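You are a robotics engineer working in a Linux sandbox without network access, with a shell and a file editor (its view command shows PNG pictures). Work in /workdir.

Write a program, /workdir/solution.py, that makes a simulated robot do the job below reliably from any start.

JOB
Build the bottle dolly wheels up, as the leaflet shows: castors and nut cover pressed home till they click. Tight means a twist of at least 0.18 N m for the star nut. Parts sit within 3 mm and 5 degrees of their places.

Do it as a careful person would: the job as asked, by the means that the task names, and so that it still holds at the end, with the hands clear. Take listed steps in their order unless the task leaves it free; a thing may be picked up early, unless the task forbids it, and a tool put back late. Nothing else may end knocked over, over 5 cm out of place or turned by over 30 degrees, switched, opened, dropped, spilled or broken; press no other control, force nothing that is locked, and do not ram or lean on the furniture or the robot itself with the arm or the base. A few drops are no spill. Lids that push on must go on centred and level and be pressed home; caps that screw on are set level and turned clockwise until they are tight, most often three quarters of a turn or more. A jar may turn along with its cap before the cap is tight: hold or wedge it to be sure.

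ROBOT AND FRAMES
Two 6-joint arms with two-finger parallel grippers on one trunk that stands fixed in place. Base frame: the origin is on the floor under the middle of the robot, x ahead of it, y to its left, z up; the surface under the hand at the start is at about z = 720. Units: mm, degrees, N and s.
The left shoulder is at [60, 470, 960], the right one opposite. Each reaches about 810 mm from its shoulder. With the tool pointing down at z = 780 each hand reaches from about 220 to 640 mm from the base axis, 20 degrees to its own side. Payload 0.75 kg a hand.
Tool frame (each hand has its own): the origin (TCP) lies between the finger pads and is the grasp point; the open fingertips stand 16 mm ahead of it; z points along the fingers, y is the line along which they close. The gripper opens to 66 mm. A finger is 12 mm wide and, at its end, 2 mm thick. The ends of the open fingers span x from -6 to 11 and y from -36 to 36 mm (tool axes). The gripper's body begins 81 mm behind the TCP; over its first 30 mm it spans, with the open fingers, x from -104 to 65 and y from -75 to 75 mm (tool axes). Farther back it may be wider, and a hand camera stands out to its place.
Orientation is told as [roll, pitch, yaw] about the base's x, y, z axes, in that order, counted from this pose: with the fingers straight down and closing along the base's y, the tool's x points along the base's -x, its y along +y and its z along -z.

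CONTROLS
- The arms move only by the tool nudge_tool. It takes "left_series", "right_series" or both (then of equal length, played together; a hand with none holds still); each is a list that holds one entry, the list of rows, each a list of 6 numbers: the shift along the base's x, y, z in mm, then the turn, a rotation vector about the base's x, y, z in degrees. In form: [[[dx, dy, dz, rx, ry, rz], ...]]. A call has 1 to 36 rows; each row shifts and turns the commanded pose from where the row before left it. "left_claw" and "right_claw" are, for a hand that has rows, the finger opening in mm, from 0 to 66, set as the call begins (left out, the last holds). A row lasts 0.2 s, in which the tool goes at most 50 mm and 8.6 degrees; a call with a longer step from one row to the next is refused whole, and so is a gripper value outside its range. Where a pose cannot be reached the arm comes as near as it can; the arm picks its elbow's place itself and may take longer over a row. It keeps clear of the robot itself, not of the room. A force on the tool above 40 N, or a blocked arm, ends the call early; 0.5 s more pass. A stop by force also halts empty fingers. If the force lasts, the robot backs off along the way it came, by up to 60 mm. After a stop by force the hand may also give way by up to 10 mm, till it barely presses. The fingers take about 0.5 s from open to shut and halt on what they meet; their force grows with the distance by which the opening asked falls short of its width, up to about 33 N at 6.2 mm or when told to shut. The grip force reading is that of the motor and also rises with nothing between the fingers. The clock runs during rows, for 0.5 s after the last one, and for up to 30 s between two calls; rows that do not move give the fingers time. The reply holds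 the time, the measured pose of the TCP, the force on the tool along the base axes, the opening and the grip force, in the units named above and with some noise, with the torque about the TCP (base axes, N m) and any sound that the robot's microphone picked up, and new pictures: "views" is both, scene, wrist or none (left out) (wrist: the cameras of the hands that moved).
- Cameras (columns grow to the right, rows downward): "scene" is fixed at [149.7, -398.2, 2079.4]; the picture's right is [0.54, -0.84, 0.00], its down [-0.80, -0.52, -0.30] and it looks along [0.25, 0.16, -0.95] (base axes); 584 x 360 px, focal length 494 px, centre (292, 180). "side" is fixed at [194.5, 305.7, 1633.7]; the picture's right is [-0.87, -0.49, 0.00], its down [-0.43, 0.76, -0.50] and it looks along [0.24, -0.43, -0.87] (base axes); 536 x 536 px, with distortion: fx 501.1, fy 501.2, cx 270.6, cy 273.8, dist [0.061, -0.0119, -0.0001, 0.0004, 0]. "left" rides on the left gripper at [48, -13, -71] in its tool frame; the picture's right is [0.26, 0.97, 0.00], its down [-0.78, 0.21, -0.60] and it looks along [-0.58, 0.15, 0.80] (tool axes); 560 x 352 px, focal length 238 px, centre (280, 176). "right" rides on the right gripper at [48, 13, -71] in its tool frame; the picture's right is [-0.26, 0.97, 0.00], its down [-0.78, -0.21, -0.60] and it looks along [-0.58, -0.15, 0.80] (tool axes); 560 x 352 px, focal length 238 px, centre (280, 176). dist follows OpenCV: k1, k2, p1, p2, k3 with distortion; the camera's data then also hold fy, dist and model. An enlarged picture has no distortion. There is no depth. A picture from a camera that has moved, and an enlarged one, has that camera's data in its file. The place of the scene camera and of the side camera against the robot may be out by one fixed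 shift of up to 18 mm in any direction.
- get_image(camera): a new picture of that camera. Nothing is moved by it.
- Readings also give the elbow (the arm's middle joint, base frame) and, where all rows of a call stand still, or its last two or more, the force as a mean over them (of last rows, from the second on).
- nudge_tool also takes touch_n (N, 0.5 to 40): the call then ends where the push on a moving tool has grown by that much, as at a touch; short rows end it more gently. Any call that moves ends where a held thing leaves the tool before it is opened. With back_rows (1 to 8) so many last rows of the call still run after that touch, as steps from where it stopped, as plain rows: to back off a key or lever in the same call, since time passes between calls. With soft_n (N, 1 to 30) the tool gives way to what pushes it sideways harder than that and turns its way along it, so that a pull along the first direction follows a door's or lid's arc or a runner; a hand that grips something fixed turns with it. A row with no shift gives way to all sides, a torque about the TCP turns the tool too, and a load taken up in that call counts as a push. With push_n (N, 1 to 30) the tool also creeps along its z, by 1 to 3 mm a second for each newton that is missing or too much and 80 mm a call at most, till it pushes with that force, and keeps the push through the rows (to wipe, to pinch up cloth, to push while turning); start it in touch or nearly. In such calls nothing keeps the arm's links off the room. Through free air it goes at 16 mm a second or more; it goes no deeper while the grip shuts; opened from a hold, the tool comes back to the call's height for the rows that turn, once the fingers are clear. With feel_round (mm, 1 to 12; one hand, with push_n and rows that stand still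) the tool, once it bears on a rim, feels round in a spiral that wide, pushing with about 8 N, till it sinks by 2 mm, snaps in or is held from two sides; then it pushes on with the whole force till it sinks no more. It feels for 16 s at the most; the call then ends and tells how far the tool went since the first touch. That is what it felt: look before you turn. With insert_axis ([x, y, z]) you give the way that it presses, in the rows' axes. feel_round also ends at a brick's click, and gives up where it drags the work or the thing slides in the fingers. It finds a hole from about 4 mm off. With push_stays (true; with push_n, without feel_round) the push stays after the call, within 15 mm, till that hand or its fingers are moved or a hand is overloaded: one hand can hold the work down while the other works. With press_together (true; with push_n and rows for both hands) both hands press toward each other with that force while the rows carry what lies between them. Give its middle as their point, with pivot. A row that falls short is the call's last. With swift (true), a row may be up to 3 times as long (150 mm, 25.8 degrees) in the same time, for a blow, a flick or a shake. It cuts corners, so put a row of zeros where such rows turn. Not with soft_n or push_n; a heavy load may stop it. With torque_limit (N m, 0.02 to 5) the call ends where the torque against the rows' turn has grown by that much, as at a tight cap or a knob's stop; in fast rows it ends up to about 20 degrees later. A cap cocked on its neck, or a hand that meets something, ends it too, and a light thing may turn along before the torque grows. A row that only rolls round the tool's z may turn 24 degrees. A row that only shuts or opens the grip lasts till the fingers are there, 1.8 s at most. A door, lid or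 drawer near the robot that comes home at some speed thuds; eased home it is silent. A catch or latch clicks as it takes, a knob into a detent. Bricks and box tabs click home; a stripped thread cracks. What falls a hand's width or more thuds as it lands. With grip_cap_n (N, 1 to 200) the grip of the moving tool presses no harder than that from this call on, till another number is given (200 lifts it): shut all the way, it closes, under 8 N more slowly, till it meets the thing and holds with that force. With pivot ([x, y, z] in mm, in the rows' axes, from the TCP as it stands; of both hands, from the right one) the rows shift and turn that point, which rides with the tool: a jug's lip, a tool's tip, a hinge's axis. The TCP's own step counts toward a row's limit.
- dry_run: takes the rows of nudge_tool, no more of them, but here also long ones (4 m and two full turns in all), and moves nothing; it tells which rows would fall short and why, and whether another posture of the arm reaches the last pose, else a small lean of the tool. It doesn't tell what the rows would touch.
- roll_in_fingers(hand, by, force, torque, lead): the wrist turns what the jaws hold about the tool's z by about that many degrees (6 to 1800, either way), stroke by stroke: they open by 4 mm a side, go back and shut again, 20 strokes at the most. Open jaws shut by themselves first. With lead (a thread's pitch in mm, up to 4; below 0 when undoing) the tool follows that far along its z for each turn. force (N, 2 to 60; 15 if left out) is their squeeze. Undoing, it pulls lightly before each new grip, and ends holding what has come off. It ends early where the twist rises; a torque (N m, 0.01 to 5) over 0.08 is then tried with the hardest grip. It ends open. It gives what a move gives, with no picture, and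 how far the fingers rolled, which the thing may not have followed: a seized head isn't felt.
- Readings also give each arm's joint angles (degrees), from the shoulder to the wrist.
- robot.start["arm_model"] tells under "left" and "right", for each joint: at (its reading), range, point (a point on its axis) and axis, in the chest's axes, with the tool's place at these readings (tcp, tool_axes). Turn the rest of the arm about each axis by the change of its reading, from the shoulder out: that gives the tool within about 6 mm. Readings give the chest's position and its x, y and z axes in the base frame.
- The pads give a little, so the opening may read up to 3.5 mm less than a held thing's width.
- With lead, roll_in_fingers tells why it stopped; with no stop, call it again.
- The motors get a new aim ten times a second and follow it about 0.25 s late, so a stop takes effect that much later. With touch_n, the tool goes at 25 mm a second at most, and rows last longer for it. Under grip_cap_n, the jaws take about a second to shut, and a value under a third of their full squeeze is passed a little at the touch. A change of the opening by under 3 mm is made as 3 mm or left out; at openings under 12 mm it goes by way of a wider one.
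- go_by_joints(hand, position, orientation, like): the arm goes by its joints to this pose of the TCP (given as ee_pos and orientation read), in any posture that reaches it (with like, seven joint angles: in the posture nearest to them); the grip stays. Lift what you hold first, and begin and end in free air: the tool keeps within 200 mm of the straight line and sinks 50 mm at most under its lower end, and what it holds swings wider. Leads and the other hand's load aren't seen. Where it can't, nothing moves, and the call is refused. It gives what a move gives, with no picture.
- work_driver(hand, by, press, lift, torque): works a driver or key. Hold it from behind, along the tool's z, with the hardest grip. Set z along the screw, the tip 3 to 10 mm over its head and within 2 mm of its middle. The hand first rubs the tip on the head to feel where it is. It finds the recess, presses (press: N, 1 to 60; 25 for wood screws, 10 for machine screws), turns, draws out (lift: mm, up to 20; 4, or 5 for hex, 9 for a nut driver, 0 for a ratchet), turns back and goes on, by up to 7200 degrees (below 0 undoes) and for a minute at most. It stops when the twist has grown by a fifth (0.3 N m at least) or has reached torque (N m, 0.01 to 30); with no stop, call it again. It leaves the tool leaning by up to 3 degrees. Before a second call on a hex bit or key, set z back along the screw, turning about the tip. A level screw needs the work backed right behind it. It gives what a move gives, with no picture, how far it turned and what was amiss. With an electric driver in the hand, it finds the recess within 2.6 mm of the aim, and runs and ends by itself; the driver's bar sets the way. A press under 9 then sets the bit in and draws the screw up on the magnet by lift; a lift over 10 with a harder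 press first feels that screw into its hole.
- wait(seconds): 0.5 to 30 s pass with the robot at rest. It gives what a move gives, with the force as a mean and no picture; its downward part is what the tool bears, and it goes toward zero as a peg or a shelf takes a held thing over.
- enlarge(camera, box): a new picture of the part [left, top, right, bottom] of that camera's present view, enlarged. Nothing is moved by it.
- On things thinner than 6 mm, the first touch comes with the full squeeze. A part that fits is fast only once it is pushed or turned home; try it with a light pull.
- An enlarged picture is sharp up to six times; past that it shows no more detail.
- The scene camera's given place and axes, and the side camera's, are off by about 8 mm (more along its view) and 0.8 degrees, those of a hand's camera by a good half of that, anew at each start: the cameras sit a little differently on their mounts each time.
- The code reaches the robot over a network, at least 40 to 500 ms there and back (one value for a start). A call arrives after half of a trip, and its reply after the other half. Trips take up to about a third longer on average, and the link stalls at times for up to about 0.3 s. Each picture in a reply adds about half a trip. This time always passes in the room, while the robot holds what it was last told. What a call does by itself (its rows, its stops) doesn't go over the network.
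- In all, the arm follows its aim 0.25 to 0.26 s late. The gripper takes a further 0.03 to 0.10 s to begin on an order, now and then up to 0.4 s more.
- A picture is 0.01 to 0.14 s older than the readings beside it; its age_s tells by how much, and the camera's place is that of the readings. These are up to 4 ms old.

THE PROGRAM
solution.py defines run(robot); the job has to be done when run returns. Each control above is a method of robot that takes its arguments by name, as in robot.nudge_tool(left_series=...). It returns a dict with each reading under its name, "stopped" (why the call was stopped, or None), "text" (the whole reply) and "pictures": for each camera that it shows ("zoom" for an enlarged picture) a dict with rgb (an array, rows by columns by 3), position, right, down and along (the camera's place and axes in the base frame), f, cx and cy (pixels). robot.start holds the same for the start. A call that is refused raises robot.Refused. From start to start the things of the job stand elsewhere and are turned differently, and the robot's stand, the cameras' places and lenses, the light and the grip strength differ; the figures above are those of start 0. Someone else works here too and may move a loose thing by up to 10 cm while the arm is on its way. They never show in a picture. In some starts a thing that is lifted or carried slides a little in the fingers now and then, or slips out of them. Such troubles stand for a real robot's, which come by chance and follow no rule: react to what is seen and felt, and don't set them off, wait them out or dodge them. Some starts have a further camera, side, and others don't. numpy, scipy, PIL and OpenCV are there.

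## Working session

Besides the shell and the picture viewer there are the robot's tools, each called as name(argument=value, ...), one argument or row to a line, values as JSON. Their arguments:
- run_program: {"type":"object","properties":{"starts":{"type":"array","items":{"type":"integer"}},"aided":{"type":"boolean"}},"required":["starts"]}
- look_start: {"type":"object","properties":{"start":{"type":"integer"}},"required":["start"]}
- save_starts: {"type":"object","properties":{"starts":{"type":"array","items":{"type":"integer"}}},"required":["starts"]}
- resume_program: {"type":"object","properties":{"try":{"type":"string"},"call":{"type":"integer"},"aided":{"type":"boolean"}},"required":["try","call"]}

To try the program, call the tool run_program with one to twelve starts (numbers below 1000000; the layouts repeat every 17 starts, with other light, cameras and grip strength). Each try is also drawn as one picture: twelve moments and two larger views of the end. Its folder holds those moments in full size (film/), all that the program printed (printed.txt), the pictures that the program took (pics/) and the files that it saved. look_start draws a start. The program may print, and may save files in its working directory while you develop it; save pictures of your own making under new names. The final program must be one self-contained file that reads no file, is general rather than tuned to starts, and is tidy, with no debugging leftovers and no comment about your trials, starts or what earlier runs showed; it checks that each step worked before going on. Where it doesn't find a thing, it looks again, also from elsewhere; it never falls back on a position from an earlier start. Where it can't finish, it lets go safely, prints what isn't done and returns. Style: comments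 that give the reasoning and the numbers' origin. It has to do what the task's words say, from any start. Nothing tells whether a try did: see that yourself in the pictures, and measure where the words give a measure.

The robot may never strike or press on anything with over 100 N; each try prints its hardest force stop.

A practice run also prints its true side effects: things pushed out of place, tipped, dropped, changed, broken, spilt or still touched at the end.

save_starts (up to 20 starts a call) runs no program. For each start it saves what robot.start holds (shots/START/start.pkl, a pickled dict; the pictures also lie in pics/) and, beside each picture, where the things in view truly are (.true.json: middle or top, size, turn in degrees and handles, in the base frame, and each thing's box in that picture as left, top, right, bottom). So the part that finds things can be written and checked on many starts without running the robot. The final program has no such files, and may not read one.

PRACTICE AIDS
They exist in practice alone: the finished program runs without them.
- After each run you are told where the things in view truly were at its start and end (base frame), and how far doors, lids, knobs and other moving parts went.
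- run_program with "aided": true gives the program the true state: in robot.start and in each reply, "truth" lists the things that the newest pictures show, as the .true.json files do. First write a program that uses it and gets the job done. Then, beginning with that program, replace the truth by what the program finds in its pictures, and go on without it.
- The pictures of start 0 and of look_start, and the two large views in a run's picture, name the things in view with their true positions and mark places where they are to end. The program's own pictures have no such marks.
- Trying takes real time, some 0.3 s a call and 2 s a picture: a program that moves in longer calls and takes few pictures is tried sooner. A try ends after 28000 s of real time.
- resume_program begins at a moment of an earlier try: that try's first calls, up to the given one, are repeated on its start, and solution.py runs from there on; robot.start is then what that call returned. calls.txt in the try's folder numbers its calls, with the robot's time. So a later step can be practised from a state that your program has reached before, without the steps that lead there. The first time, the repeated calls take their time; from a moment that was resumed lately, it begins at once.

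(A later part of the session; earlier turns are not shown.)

```bash
cd /workdir; cat src/g_look.py src/c_parts.py
```

```text
# ---------------------------------------------------------------------------------------------
# Looking for things: first with the scene camera, then closely with a hand's.
# ---------------------------------------------------------------------------------------------

# The tool's turns that are tried for a look. What lies ahead on the tool's axis shows between the
# fingertips.
VIEW_AXES = np.array([rz(yaw) @ ry(lean) @ rx(roll) @ DOWN_AXES for yaw in range(-180, 180, 15)
                      for lean in range(-48, 37, 12) for roll in range(-30, 31, 15)])
# Doubts about a pose, along and about the base's axes: of a thing that may lie anyhow, and of one
# that stands flat.
LOOSE, STANDING = np.array([10, 10, 6, 10, 10, 15.0]), np.array([10, 10, 3, 1, 1, 15.0])
# Squares (x, y, reach) that cover the table as far as the hands can get.
FIELD = [(x, y, 135) for y in (-530, -260, 10, 280) for x in (340, 610)]
# The share of a thing's edges that must be in view to find it, and to follow it from a known pose.
LEAST_SEEN, GLIMPSE = 0.25, 0.008


def convincing(sighting, least_seen=LEAST_SEEN, bar=0.78):
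    """Right fits bear out some 75 % of the edges, wrong ones 55 % at the most."""
    return sighting.edges + sighting.colour / 4 > bar and sighting.colour > 0.3 and sighting.seen > least_seen


class Lookout(Bench):
    def __init__(self, robot):
        super().__init__(robot)
        self.lens = dict(robot.start['pictures']['scene'])
        self.scene = camera_pose(self.lens)

    def overhead(self, points):
        """A picture from the scene camera, enlarged about these points."""
        data = enlarged(self.robot, 'scene', self.lens, self.scene, points)
        hands = [part for hand in (self.left, self.right) for part in hand.body(hand.q) + hand.fingers()]
        return Picture(data, self.scene, hands + [(ROBOT_DECK, pose())])

    def in_the_way(self, picture, centre, radius, subject=None):
        """The known things that may hide some of a ball from the camera, and the other hand."""
        eye = picture.pose[:3, 3]
        farther = max(self.left, self.right, key=lambda hand: np.linalg.norm((hand.tool @ hand.mount)[:3, 3] - eye))
        return [(shape, where) for shape, where in [(t.shape, t.pose) for t in self.things if t is not subject]
                + farther.fingers() + farther.body(farther.q) + [(ROBOT_DECK, pose())]
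                if np.linalg.norm(np.cross(place(where, shape.centre) - centre, unit(eye - centre))) < shape.radius + radius]

    def vacant(self, shape, where, subject=None):
        """Whether a shape could be there, without being in the table or in a known thing."""
        core = place(where, thinned(shape.skin - 2 * shape.skin_normals, 200))
        near = [t for t in self.things if t is not subject and t.kind not in (TRAY, RACK)
                and np.linalg.norm(t.centre - place(where, shape.centre)) < t.shape.radius + shape.radius]
        return (core[:, 2].min() > TABLE - 6
                and all(np.mean(t.shape.depth(place(inv(t.pose), core)) > 0) < 0.15 for t in near))

    def explained(self, picture, point):
        """Whether what the picture shows at a point is a known part, before or behind it."""
        eye = picture.pose[:3, 3]
        beyond = point + 60 * unit(point - eye)
        return any(t.shape.hides(place(inv(t.pose), eye), place(inv(t.pose), [beyond]))[0]
                   for t in self.things if t.kind not in (TRAY, RACK))

    def examine(self, picture, shape, guesses, spread, subject=None, capture=4.0, free=False, least_seen=LEAST_SEEN):
        """The best fit from some guessed poses; with free, of those clear of all other things."""
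        def best_of(starts, spread, best):
            for where in starts:
                view = picture.behind(self.in_the_way(picture, place(where, shape.centre), shape.radius, subject))
                sighting = fit(view, shape, where, spread, capture=capture)
                if (sighting.score > best.score and sighting.seen > least_seen
                        and (not free or self.vacant(shape, sighting.pose, subject))):
                    best = sighting
            return best

        found = best_of(guesses, spread, Sighting(pose()))
        if shape is CASTOR.shape and subject not in (self.left.load, self.right.load) and place(found.pose, AXLE)[2] > TABLE + 51:
            # Only an upright castor has its wheel so high. From above the wheel hides the fork, which
            # alone would tell that.
            upright = [pose(place(found.pose, AXLE), rz(heading(found.pose[:3, 1]) + turn)) @ pose(-AXLE) for turn in (-90, 90)]
            upright = best_of(upright, np.minimum(spread, STANDING), Sighting(pose()))
            found = upright if upright.score > found.score - 0.05 else found
        if shape is ARM.shape and free and found.edges > 0.4:
            # Only its ends tell which way round an arm lies, and which way up.
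            found = best_of([found.pose @ turned(pose(), 180 * axis, (0, 0, 16.1)) for axis in np.eye(3)], spread, found)
        return found

    def doubt(self, picture, kind, stances):
        """The scene camera is too far off to tell a thing's height, or a slight tilt."""
        loose = kind is CASTOR or any(s[2, 2] < 0.99 for s in stances)
        distant = [1, 1, 0.1, 1, 1, 1] if loose else [1, 1, 0.1, 0.05, 0.05, 1]
        return (LOOSE if loose else STANDING) * (distant if picture.pose is self.scene else 1)

    def identify(self, picture, thing, reach, stances):
        """Searches round a thing's place for it, in all these stances."""
        shape, spread, guesses = thing.shape, self.doubt(picture, thing.kind, stances), []
        capture = [6, 6, 6, 20, 20, 20 if shape.radius < 50 else 5]  # from how far off a fit gets there
        for _, where in sweep(picture, shape, stances, thing.centre, reach, 3)[:200]:
            apart = (offset(where, guess, shape.centre) for guess in guesses)
            if (len(guesses) < 8 and all(np.linalg.norm(a / capture) > 1 for a in apart)
                    and self.vacant(shape, where, thing)):
                guesses.append(where)
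        best = self.examine(picture, shape, guesses, spread, thing, free=True)
        for _ in range(3 * (spread[3] > 1)):  # a fair fit may lie beside a good one
            if 0.42 < best.edges < 0.68:
                guesses = [moved(best.pose, np.r_[0, 0, 0, turn], shape.centre)
                           for turn in np.vstack([np.eye(3), -np.eye(3)]) * 14]
                best = max(best, self.examine(picture, shape, guesses, spread, thing, free=True),
                           key=lambda s: s.score)
        return best

    def recognise(self, picture, thing, reach, rare):
        """Rare stances come last, as some have so few edges that they fit too easily."""
        best = self.identify(picture, thing, reach, thing.kind.usual)
        if rare and thing.kind.rare and not convincing(best):
            best = max(best, self.identify(picture, thing, reach, thing.kind.rare), key=lambda s: s.score)
        return best

    def spot(self, eye, kind, square, wanted, rare=False):
        """Up to so many new things of a kind in a square (x, y, reach), in pictures from an eye.
        A wide picture only proposes places; a close picture of each decides."""
        centre, reach = np.array([*square[:2], TABLE + 20]), square[2]
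        around = reach + kind.shape.radius
        picture = eye(centre + box((-around, around), (-around, around), (0,)))
        found, tried, stances = [], [], kind.usual + kind.rare * rare
        few = stances if len(stances) < 200 else stances[:24] + stances[24::5]
        for score, where in sweep(picture, kind.shape, few, centre, reach, wanted + 3):
            thing = Thing(kind, where)
            if score < 0.4 or len(found) == wanted or len(tried) == wanted + 4:
                break
            if (thing.centre[0] > 180 and all(np.linalg.norm(thing.centre - t) > 25 for t in tried)
                    and self.vacant(kind.shape, where) and not self.explained(picture, thing.centre)):
                tried.append(thing.centre)
                sighting = self.recognise(eye(thing.surround(30)), thing, 25, rare)
                if convincing(sighting, 0.45):
                    thing.pose = sighting.pose
                    found.append(thing)
                    self.things.append(thing)
        return found

    def locate(self, hand, thing, thorough=False):
        """Corrects a thing's pose from where the hand is, and returns whether it was found. It
        is expected at its last place, but it may have turned, or someone may have moved it by up
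        to 10 cm. A small share of something as big as the dolly is enough to follow it."""
        kind, picture, guess = thing.kind, hand.picture(thing.surround(15)), thing.at_rest
        held = thing is self.other(hand).load
        spread = (10, 10, 10, 3, 3, 3) if held else LOOSE if thing.tilt > 5 else STANDING
        least_seen = LEAST_SEEN if thing.shape.radius < 80 else 0.08
        best = self.examine(picture, thing.shape, [guess], spread, thing, least_seen=least_seen)
        as_it_lay = [turned(guess, turn * UP, thing.centre) for turn in ([0] if held else range(-36, 37, 6))]
        for reach, anyhow in ((20, False), (20, not held), (110, not held)):
            if convincing(best, least_seen) and not (thorough and reach == 20):
                break
            picture = picture if reach == 20 else hand.picture(thing.surround(reach))
            found = (self.recognise(picture, thing, reach, thorough and reach == 20) if anyhow
                     else self.identify(picture, thing, reach, as_it_lay))
            best = max(best, found, key=lambda s: s.score)
        if convincing(best, least_seen):
            thing.pose = kind.nearest_twin(best.pose, thing.pose)
        return convincing(best, least_seen)

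    def locate_neighbours(self, hand, thing, correction):
        """Corrects the poses of what the fingers have to miss when they go for a thing. They may
        need the same correction as the thing itself did."""
        picture = hand.picture(thing.surround(70))
        for other in self.things:
            if other is not thing and other.shape.distance(place(inv(other.pose), [thing.centre]), 70) < 70:
                tray = other.kind in (TRAY, RACK)
                guesses = [other.at_rest]
                if 2 < np.linalg.norm(correction) < 20:
                    guesses.append(shifted(other.at_rest, correction))
                spread = (4, 4, 1, 0.1, 0.1, 1) if tray else (3,) * 6
                sighting = self.examine(picture, other.shape, guesses, spread, other, least_seen=0.12 if tray else LEAST_SEEN)
                if convincing(sighting) or tray and sighting.edges > 0.5:
                    other.pose = sighting.pose
                if tray:  # its height counts only against the thing, which stands in it or beside it
                    inside = (np.abs(place(inv(other.pose), thing.centre)) < other.shape.hull.max(0))[:2].all()
                    error = place(thing.pose, thing.shape.hull)[:, 2].min() - inside * TRAY_FLOOR - other.pose[2, 3]
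                    other.pose = shifted(other.pose, (abs(error) < 7) * error * UP)

    def inspect(self, hand, thing, thorough=False):
        """Goes to look at a thing, if need be from two sides, and returns whether it was found."""
        first, before = None, thing.centre
        for _ in range(2):
            self.view(hand, thing.centre, 60 + 0.7 * thing.shape.radius, first)
            if self.locate(hand, thing, thorough):
                self.locate_neighbours(hand, thing, (thing.centre - before) * [1, 1, 0])
                return True
            first = hand.q
        return False

    def nearer_hand(self, point):
        return self.left if point[1] > 0 and self.left.calibrated else self.right

    def search(self, kind, wanted, likely):
        """Looks for things of a kind till so many are known: in the likely squares and then all
        over the table, with the scene camera and then with the hands' cameras."""
        everywhere = sorted(FIELD, key=lambda square: np.hypot(*np.subtract(square[:2], likely[0][:2])))
        for squares, by_hand in itertools.product((likely, everywhere), (False, True)):
            for square in squares:
                missing = wanted - len(self.all(kind))
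                if missing <= 0:
                    return
                hand = self.nearer_hand(square)
                if by_hand:
                    self.park(self.other(hand))
                    try:
                        self.view(hand, np.array([*square[:2], TABLE]), 300)
                    except Setback:
                        continue
                else:
                    self.park(self.left, self.right)
                self.spot(hand.picture if by_hand else self.overhead, kind, square, missing, by_hand or squares is everywhere)
        if len(self.all(kind)) < wanted:
            raise Setback(f'a {kind.name} is nowhere in sight')

    def viewpoints(self, hand, point, back):
        """Postures for a look at a point from about back mm ahead of the fingers, the best first:
        steep, unstrained, near at hand, and with nothing in the line of sight."""
        backs = np.repeat([back, 1.5 * back, 2.2 * back], len(VIEW_AXES))
        axes = np.tile(VIEW_AXES, (3, 1, 1))
        # The free view spans 30 degrees, from along the tool's axis to the fingertips.
        aside = LENSES[hand.side][0] - np.tan(np.radians(15)) * (backs - LENSES[hand.side][2])
        tools = pose(point - backs[:, None] * axes[:, :, 2] - aside[:, None] * axes[:, :, 0], axes)
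        postures, eyes = hand.joints(tools), (tools @ hand.mount)[:, :3, 3]
        costs = (hand.strain(tools) + (angle_between(eyes - point, UP) / 25) ** 2
                 + 0.4 * travel_time(postures, hand.q) + 3 * (backs / back - 1))
        for k in cheapest(costs, 300):
            if self.room(hand, postures[k], 66) >= ROOM:
                yield postures[k]

    def view(self, hand, point, back, unlike=None):
        """Takes a hand where it sees a point, from another side than from the posture unlike."""
        for q in self.viewpoints(hand, point, back):
            if unlike is None or angle_between(*((hand.tool_at(p) @ hand.mount)[:3, 3] - point for p in (q, unlike))) > 20:
                return self.go(hand, q, 2, None if hand.load else 66)
        raise Setback(f'the {hand.side} hand cannot get a view')


# ---------------------------------------------------------------------------------------------
# The parts, with dimensions measured from close pictures. Each has its origin at the bottom, on
# its axis, and z up as it sits in the finished dolly.
# ---------------------------------------------------------------------------------------------

TABLE = 720.0  # as the task gives it; the calibration measures heights from here
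TRAY_FLOOR = 4.0
ARM_RADIUS, SOCKET_X, DOLLY_RADIUS = 88.4, 49.0, 152.4
DECK = 27.0  # the height of the hub's boss and of the mounted arms
STEM, AXLE = 18.0, np.array([10.0, 0.0, 52.0])  # of a castor


def hub_solids():
    rim, half_slot = 62.0, 15.7
    solids = [lathe([(rim, 0), (rim, 5.2)], step=6), lathe([(16.9, 5.2), (16.9, 26.8)]),
              lathe([(6.5, 26.8), (6.5, 49.4), (5.6, 51)], step=15)]
    corner = np.degrees(np.arcsin(half_slot / rim))
    wedge = np.vstack([circle(rim, start=corner, end=72 - corner, step=6),
                       circle(half_slot / np.sin(np.radians(36)), start=36, end=36)])
    for k in range(5):
        solids += [prism(wedge, 5.2, 26.6) @ rz(72 * k).T,
                   lathe([(3.95, 5.2), (3.95, 23.3), (3.3, 24.6)], (42.2, 0), step=20) @ rz(72 * k).T]
    return [(s, 'grey') for s in solids], []


def arm_solids():
    outline = np.vstack([circle(15.3, (SOCKET_X, 0), -90, 90), [(-64.4, 15.3), (-64.4, -15.3)]])
    return ([(prism(outline, 5.2, DECK), 'blue'), (lathe([(15.3, 0), (15.3, 5.2)], (SOCKET_X, 0)), 'blue')],
            [((-46.2, 0, DECK), 4.5, UP), ((SOCKET_X, 0, DECK - 1.4), 5.6, UP)])


def plate_solids():
    return ([(lathe([(52, 0), (52, 4)], step=6), 'grey'), (lathe([(18.7, 4), (18.7, 15)]), 'grey')],
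            [((0, 0, 15), 7.2, UP)])


def nut_solids():
    point = np.array([(0, 0), (14.9, 8.6), (22.3, 2), (22.3, -2), (14.9, -8.6)])
    solids = [lathe([(23, 0), (23, 2)]), lathe([(6.5, 14.5), (6.5, 21)], step=15)]
    solids += [prism(point, 2, 14.5) @ rz(60 * k).T for k in range(6)]
    return [(s, 'dark') for s in solids], []


def cover_solids():
    return [(lathe([(14, 0), (14, 8.8), (13.8, 9.5), (13.2, 10)]), 'yellow')], []


def castor_solids():
    """The wheel trails towards +x and its axle lies along y."""
    axle = AXLE[::2]
    ear = np.vstack([circle(10.5, (7.8, 49.3), 0, 180, 15), [(-12, 25), (13.6, 25)]])
    tread = [(16.9 + 3.1 * np.cos(a), side * (6 + 3.1 * np.sin(a)))
             for a in np.radians([0, 22, 45, 68, 90]) for side in (1, -1)]
    sideways = [(prism(ear, 11.1, 13.8), 'dark'), (prism(ear, -11.1, -13.8), 'dark'),
                (lathe(tread, axle), 'tyre'), (lathe([(13.5, -9.5), (13.5, 9.5)], axle), 'yellow'),
                (lathe([(3, -14.8), (3, 14.8)], axle, 30), 'steel')]
    solids = [(corners @ rx(90).T, paint) for corners, paint in sideways]
    return solids + [(lathe([(4.3, 0), (5.5, 1.5), (5.5, STEM)], step=20), 'steel'),
                     (lathe([(13, STEM), (13, 23.6)], step=15), 'steel'),
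                     (box((-12, 13.6), (-11.1, 11.1), (25, 27.7)), 'dark')], []


def tray_solids():
    solids = [box((-155.5, 155.5), (-103.5, 103.5), (0, TRAY_FLOOR))]
    for side in (1, -1):
        solids += [box((side * 155.5, side * 153.5), (-103.5, 103.5), (TRAY_FLOOR, 11)),
                   box((-153.5, 153.5), (side * 103.5, side * 101.5), (TRAY_FLOOR, 11))]
    return [(s, 'brown') for s in solids], []


def rack_solids():
    """The tray that also holds the block with the castors' holes."""
    holes = [(34.7, -62), (34.7, 0), (34.7, 62), (106.5, -31), (106.5, 31)]
    return (tray_solids()[0] + [(box((9.4, 134.4), (-97.3, 97.3), (TRAY_FLOOR, 24)), 'wood')],
            [((x, y, 24), 6, UP) for x, y in holes])


class Kind:
    """A kind of thing: its model, how often it repeats in a turn about z (0: it is round), and
    its usual and its rare stances, each as groups of (turns, height of what it stands on)."""

    def __init__(self, name, model, spacing, repeats, usual, rare=(), crispness=1.0):
        self.name, self.model, self.repeats = name, model, repeats
        self.shape = Shape(*model, spacing, crispness)
        self.usual, self.rare = ([pose([0, 0, TABLE + floor - (self.shape.hull @ r[2]).min()], r)
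                                  for turns, floor in groups for r in turns] for groups in (usual, rare))

    def nearest_twin(self, where, like):
        """Of the poses that look the same as this one, the one nearest to another."""
        return nearest_turn(where, like, self.repeats)


def yawed(step, leans=(np.eye(3),), span=360):
    return [rz(a) @ lean for a in np.arange(0, span, step) for lean in leans]


LEVEL = [np.eye(3)]
LYING = yawed(15, [ry(tilt) @ rz(roll) for tilt in (70, 90, 110) for roll in range(0, 360, 30)])
HUB = Kind('hub', hub_solids(), 1.5, 5, [(yawed(8, span=72), 0)])
# A loose arm slopes by nearly 3 degrees, since its round end stands on the socket's boss.
ARM = Kind('arm', arm_solids(), 1.5, 1, [(yawed(6, [ry(-2.6)]), 3)],
           [(yawed(6, [rx(90), rx(-90), rx(180)]), 2), (yawed(6), 20), (yawed(6, [ry(12), ry(-14)]), 0)], 1.15)
PLATE = Kind('clamp plate', plate_solids(), 1.5, 0, [(LEVEL, 4)], [(LEVEL, 26), (yawed(30, [rx(12)]), 2)])
NUT = Kind('star nut', nut_solids(), 1.0, 6, [(yawed(12, span=60), 4)],
           [(yawed(12, span=60), 28), (yawed(30, [rx(158), rx(90)]), 2)])
COVER = Kind('nut cover', cover_solids(), 1.0, 0, [(LEVEL, 4)], [(LEVEL, 28), (yawed(20, [rx(90)], 180), 2)])
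CASTOR = Kind('castor', castor_solids(), 1.0, 1, [(yawed(15), 6), (LYING, 2)], [(LYING, 24)], 1.12)
WHEEL, FORK = (Shape([solid for solid in CASTOR.model[0] if solid[1] in paints], spacing=1.0)
               for paints in (('tyre', 'yellow'), ('dark',)))
TRAY = Kind('arm tray', tray_solids(), 4.0, 2, [(yawed(4, span=180), 0)])
RACK = Kind('castor tray', rack_solids(), 4.0, 1, [(yawed(4), 0)], crispness=0.9)


def assembly(members):
    """The kind of thing that (kind, pose) pairs make together."""
    solids = [(place(at, corners), paint) for kind, at in members for corners, paint in kind.model[0]]
    holes = [(place(at, centre), radius, at[:3, :3] @ normal)
             for kind, at in members for centre, radius, normal in kind.model[1]]
    return Kind('dolly', (solids, holes), 2.0, 1, [(yawed(3), 0)])


# The gripper in its tool frame, from the task's figures and from pictures of it. A finger is a
# wedge whose inner face, at y = 0, leans outward behind the pad.
FINGER_CORNERS = np.vstack([box((-6, 6), (0, 2), (16,)), box((-11, 12), (0, 9), (-2,)),
                            box((-22, 25), (3, 24), (-40,)), box((-28, 33), (4, 27), (-52, -66)),
                            box((-24, 28), (4, 27), (-80,))])
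FINGERS = [Shape([(FINGER_CORNERS * [1, side, 1], 'dark')], spacing=2.5) for side in (1, -1)]
PALM = Shape([(box((-37, 37), (-79, 79), (-108, -78)), 'dark'),    # the fingers' rail
              (box((-40, 40), (-32, 32), (-235, -108)), 'dark'),   # the wrist
              (box((-113, -40), (-29, 29), (-153, -106)), 'dark'),  # the bracket behind
              (box((37, 69), (-26, 26), (-97, -70)), 'dark')],     # the camera
             spacing=6.0)
FOREARM = Shape([(box((-40, 40), (-40, 40), (-330, 30)), 'dark')], spacing=10.0)
# The deck that the arms stand on reaches out over the table's edge. The size of their feet and
# columns is that which dry runs keep clear.
ROBOT_DECK = Shape([(box((-260, 188), (-610, 610), (780, 836)), 'dark')]
                   + [(box((60 - half, 60 + half), (y - half, y + half), (836, top)), 'dark')
                      for y in (-470, 470) for half, top in ((106, 912), (72, 975))], spacing=60.0)
# The leaflet is an A3 card that leans back by 27 degrees; a somewhat steeper wall stands for it.
WALL_LEAN = 20.0
WALL = Shape([(box((0, 200), (-330, 330), (-100, 330)) @ ry(WALL_LEAN).T, 'white')], spacing=60.0)
```

```bash
cd /workdir; cat dev/hooks.py; cat dev/mockall.sh; cat dev/sub.py; cat dev/hd7.py
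```

```text
# ======================= dev hooks =======================
import pickle,time,os,sys
np.set_printoptions(linewidth=200,suppress=True,precision=2)
_LOG=open('dev.log','w'); _S=dict(n=0,t=0,pic=0,truth=None,keep=[])
def L(*a): print('[%d %.0f]'%(_S['n'],_S['t']),*a,file=_LOG,flush=True)
_print=print
def P(*a): _print(*a); L(*a)
class Spy:
    def __init__(s,robot): s._r=robot; s.start=robot.start; s.Refused=robot.Refused
    def __getattr__(s,name):
        f=getattr(s._r,name)
        def g(**kw):
            r=f(**kw); _S['n']+=1; _S['t']=r.get('t',_S['t']); _S['last']=r
            _S['z']=_S.get('z',0)+(name=='enlarge')
            for l in r.get('text','').split('\n'):
                if name not in('enlarge','get_image') and not l.startswith(('left','right','t:','chest')) and l.strip(): L('TEXT',l[:200])
            if name not in('enlarge','get_image'):
                side='left' if 'left_series' in kw or kw.get('hand')=='left' else 'right'
                extra={k:v for k,v in kw.items() if not k.endswith('series')}
                rows=np.array(kw.get(side+'_series',[[[0]*6]])[0])
                L('  ',name[:5],side[0],len(rows),rows.sum(0).round(1),extra or '','->',r.get(side+'_ee_pos'),'F',r.get(side+'_wrist_force'),'M',r.get(side+'_moment'),'w',r.get(side+'_grip_width'),r.get('stopped') or '')
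            return r
        return g
def draw(pic,shape,T,col=(255,0,0),im=None):
    if im is None: im=pic.rgb.copy()
    i=shape.visible_edges(place(inv(T),pic.pose[:3,3])); Q=place(T,shape.points[i])
    for u,ok in zip(pic.project(Q),pic.shows(Q)):
        if abs(u).max()<5000 and ok: cv2.circle(im,tuple(np.round(u*16).astype(int)),9,col,-1,cv2.LINE_AA,4)
    return im
def shot(pic,shape,s,tag):
    os.makedirs('fits',exist_ok=True); _S['pic']+=1
    im=draw(pic,shape,s.pose); txt='%d %s e%.2f w%.2f c%.2f s%.2f'%(_S['n'],tag,s.edges,s.weakest,s.colour,s.seen)
    cv2.putText(im,txt,(4,22),0,0.75,(0,0,0),4);cv2.putText(im,txt,(4,22),0,0.75,(255,255,0),2)
    cv2.imwrite('fits/%03d_%s.jpg'%(_S['pic'],tag.replace(' ','_')),im[...,::-1])
    L('fit#%d'%_S['pic'],tag,'e%.2f w%.2f c%.2f s%.2f'%(s.edges,s.weakest,s.colour,s.seen),place(s.pose,shape.centre).round(1),'yaw %.1f tilt %.1f'%(heading(s.pose[:3,0]),angle_between(s.pose[:3,2],UP)),'px/mm %.1f'%pic.scale(place(s.pose,shape.centre)))
KINDS={k.name:k for k in list(globals().values()) if isinstance(k,Kind)}
def _name(shape): return next((k.name.split()[-1] for k in KINDS.values() if k.shape is shape),'dolly')
_ex=Lookout.examine
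def _examine(self,picture,shape,*a,**k):
    s=_ex(self,picture,shape,*a,**k); shot(picture,shape,s,_name(shape)); return s
Lookout.examine=_examine
_pi=Picture.__init__
def _pinit(self,data,camera,blockers=()):
    _pi(self,data,camera,blockers); self.call=_S['n']
    with open('cams.pkl','ab') as f: pickle.dump((_S['n'],_S.get('z',0),camera,[(FINGERS.index(s),w) for s,w in blockers if s in FINGERS]),f)
Picture.__init__=_pinit
_ca=Calibration.add
def _cadd(self,*a):
    _ca(self,*a)
    if len(self.reads)>=9: L('cal',self.guess,'sd',np.sqrt(np.diag(self.covariance)),'misfit %.2f'%self.misfit)
Calibration.add=_cadd
class _Pk(pickle.Pickler):
    def persistent_id(s,o):
        if isinstance(o,Spy): return 'robot'
        if isinstance(o,Kind) and o.name in KINDS: return 'K'+o.name
        if isinstance(o,Shape): return next(('S'+k.name for k in KINDS.values() if k.shape is o),None)
        if isinstance(o,type) and o.__name__ in globals() and globals()[o.__name__] is o and o.__module__==Spy.__module__: return 'C'+o.__name__
def checkpoint(job,tag):
    with open('ck_%d.pkl'%_S['n'],'wb') as f: _Pk(f).dump((job,{k:_S[k] for k in('n','t','pic')}))
    L('CHECKPOINT',tag,_S['n'])
def restore(robot,path):
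    class U(pickle.Unpickler):
        def persistent_load(s,i): return robot if i=='robot' else KINDS[i[1:]] if i[0]=='K' else KINDS[i[1:]].shape if i[0]=='S' else globals()[i[1:]]
    job,st=U(open(path,'rb')).load(); _S.update(st)
    if not hasattr(job,'lens'): job.lens=dict(robot.start['pictures']['scene']) if 'scene' in robot.start.get('pictures',{}) else pickle.load(open('/workdir/shots/%s/start.pkl'%path.split('start')[1].split('/')[0],'rb'))['pictures']['scene']
    for t in job.things+job.members: t.__dict__.setdefault('failed',[]); t.__dict__.setdefault('stray',False)
    for s in job.seats: s.__dict__.setdefault('give',0.7*(s.kind is ARM))
    for h in(job.left,job.right):
        h.calibrated=True
        if h.side+'_ee_pos' in robot.start: h.take(robot.start)
    return job
def truth(robot):
    return robot.get_image(camera='scene').get('truth') or []
_tk=Builder.track
def _track(self,hand,seat):
    global fit
    f=fit
    got=[]
    def g(view,shape,*a,**k):
        s=f(view,shape,*a,**k); got.append((view,shape,s)); return s
    fit=g
    try: r=_tk(self,hand,seat)
    finally: fit=f
    for k,(view,shape,s) in enumerate(got):
        if s is r or k==len(got)-1 and shape is not got[0][1]: shot(view,shape,s,'t_'+_name(shape)+('%d'%len(got) if len(got)>2 and s is r else ''))
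    if hand.load and hand.load.kind is seat.kind: L('mis',self.misfit(hand.load,seat))
    return r
Builder.track=_track
def tr(robot,*names):
    for t in truth(robot):
        if any(n in t['name'] for n in names): L('TRUE',*[v for k,v in t.items() if k not in('box','size')])
_se=Builder.seated
def _seated(self,thing,seat):
    r=_se(self,thing,seat); L('SEATED',thing.kind.name,r,offset(thing.pose,self.target(seat,thing.pose),thing.shape.centre)); return r
Builder.seated=_seated
_en=Builder.enter
def _enter(self,hand,seat,target,aside):
    l=self.lift; got=[]
    def lf(*a): got.append(self.misfit(hand.load,seat)); l(*a)
    self.lift=lf
    try: r=_en(self,hand,seat,target,aside)
    finally: del self.lift
    L('ENTER',seat.kind.name,aside,r,got[0] if got else self.misfit(hand.load,seat)); return r
Builder.enter=_enter
_si=Setback.__init__
def _sinit(self,*a): _si(self,*a); L('SETBACK',*a)
Setback.__init__=_sinit
def trace(cls,*names):
    for n in names:
        def w(f,n=n):
            def g(self,*a,**k):
                L('>',n,*[x.side if isinstance(x,Hand) else x.name if isinstance(x,Kind) else x.kind.name for x in a if isinstance(x,(Hand,Thing,Seat,Kind))]); r=f(self,*a,**k)
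                if isinstance(r,(bool,np.bool_)): L('<',n,r)
                return r
            return g
        setattr(cls,n,w(getattr(cls,n)))
trace(Job,'grasp','take_aim','slide','let_go','put_down','confirm','find_again','swing_dolly','bring_nearer','hand_over','bear_on','move','drag','search','withdraw')
_st=Hand.line_up
def _settle(self,tool,way,d,point=(0,0,0),*a,**k):
    r=_st(self,tool,way,d,point,*a,**k); L('lined up',offset(tool,self.tool,np.array(point,float)),'step',r); return r
Hand.line_up=_settle
_sh=Hand.shift
def _shift(self,*a,**k):
    t=self.tool; r=_sh(self,*a,**k); L('shifted',offset(self.tool,t,np.zeros(3))); return r
Hand.shift=_shift
_pe=Job.persist
def _persist(self,f,*a):
    t0=time.time(); c0=time.process_time(); n=_S['n']; _pe(self,f,*a)
    if _S['n']>n:
        name=f.__name__+' '+' '.join(x.side if isinstance(x,Hand) else x.name if isinstance(x,Kind) else str(x)[:3] for x in a)
        L('STEP',name,'%.0fs cpu %.0fs'%(time.time()-t0,time.process_time()-c0)); checkpoint(self,name)
Job.persist=_persist
def step(b,f,*a): b.persist(f,*a)
_run=run
def guarded(f,*a):
    import traceback
    try: return f(*a)
    except Exception as e:
        L('CRASH',traceback.format_exc()); _print('CRASH',repr(e)[:200],traceback.format_exc().strip().split('\n')[-3][:150])
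def run(robot): guarded(_run,Spy(robot)); L('END cpu %.0f'%time.process_time())
#!/bin/bash
cd /workdir; echo ${@:-0 1 2 3 4 5 6 7 8 9 10 11 12 13 14 15 16} | tr ' ' '\n' | OMP_NUM_THREADS=1 OPENBLAS_NUM_THREADS=1 xargs -P2 -n1 python3 dev/mock.py 2>&1 | sort -n
def sub(f,a,b,n=1):
    f='/workdir/src/'+[x for x in __import__('os').listdir('/workdir/src') if x.startswith(f)][0] if '/' not in f else f
    s=open(f).read(); assert s.count(a)==n,(f,a,s.count(a)); open(f,'w').write(s.replace(a,b))
def between(f,a,b,new):
    f='/workdir/src/'+[x for x in __import__('os').listdir('/workdir/src') if x.startswith(f)][0] if '/' not in f else f
    s=open(f).read(); i=s.index(a); j=s.index(b,i) if b else len(s); open(f,'w').write(s[:i]+new+s[j:])
exec(open('/workdir/dev/off.py').read())
import sys
kind,grips,f={'arm':(ARM,BY_SIDES,'heldarm'),'castor':(CASTOR,BY_EARS,'held')}[sys.argv[1]]
D=pickle.load(open('/workdir/dev/%s.pkl'%f,'rb'))
def picof(e):
    d=zoomdata(e['run'],e['file']); d['white']=e['white']
    return Picture(d,e['cam'],[(FINGERS[k],w) for k,w in e['fi']])
Lookout.examine=_ex
b=loadck('046_start72',332); b.things=[]; b.in_the_way=lambda *a:[]
class H(Hand):
    tool=None
    def __init__(s): pass
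    def picture(s,p): return s.pic
h=H(); b.left=h
for i,seq in enumerate(D):
    if len(seq)<3: continue
    h.hold=inv(seq[0]['tool'])@seq[0]['old']; h.grips=grips; h.load=Thing(kind,pose())
    h.meant=min(grips.tools,key=lambda t:np.abs(t[:3,:3]-h.hold[:3,:3].T).sum())
    if np.abs(h.meant[:3,:3]-h.hold[:3,:3].T).max()>0.3: continue
    out=[];es=[];old=[]
    for e in seq[:14]:
        h.tool=e['tool']; h.pic=picof(e); h.load.pose=h.tool@h.hold
        ex=b.examine; got=[]
        b.examine=lambda *a,**k:(got.append(ex(*a,**k)),got[-1])[1]
        ok=b.measure_hold(h); del b.examine
        p=(-46.2,0,5.2) if kind is ARM else (0,0,0)
        out.append(np.r_[place(h.hold,p),offset(h.hold,inv(h.meant),np.zeros(3))[3:]]); es.append(max(g.edges for g in got)); old.append(e['e'])
    out=np.array(out); d=np.abs(np.diff(out,axis=0))
    print(i,seq[0]['run'][-2:],seq[0]['n'],len(out),'mean',out.mean(0).round(1),'med step',np.median(d,0).round(1),'max',d.max(0).round(1)[:3],'e %.2f %.2f old %.2f'%(np.mean(es),min(es),min(old)))
```

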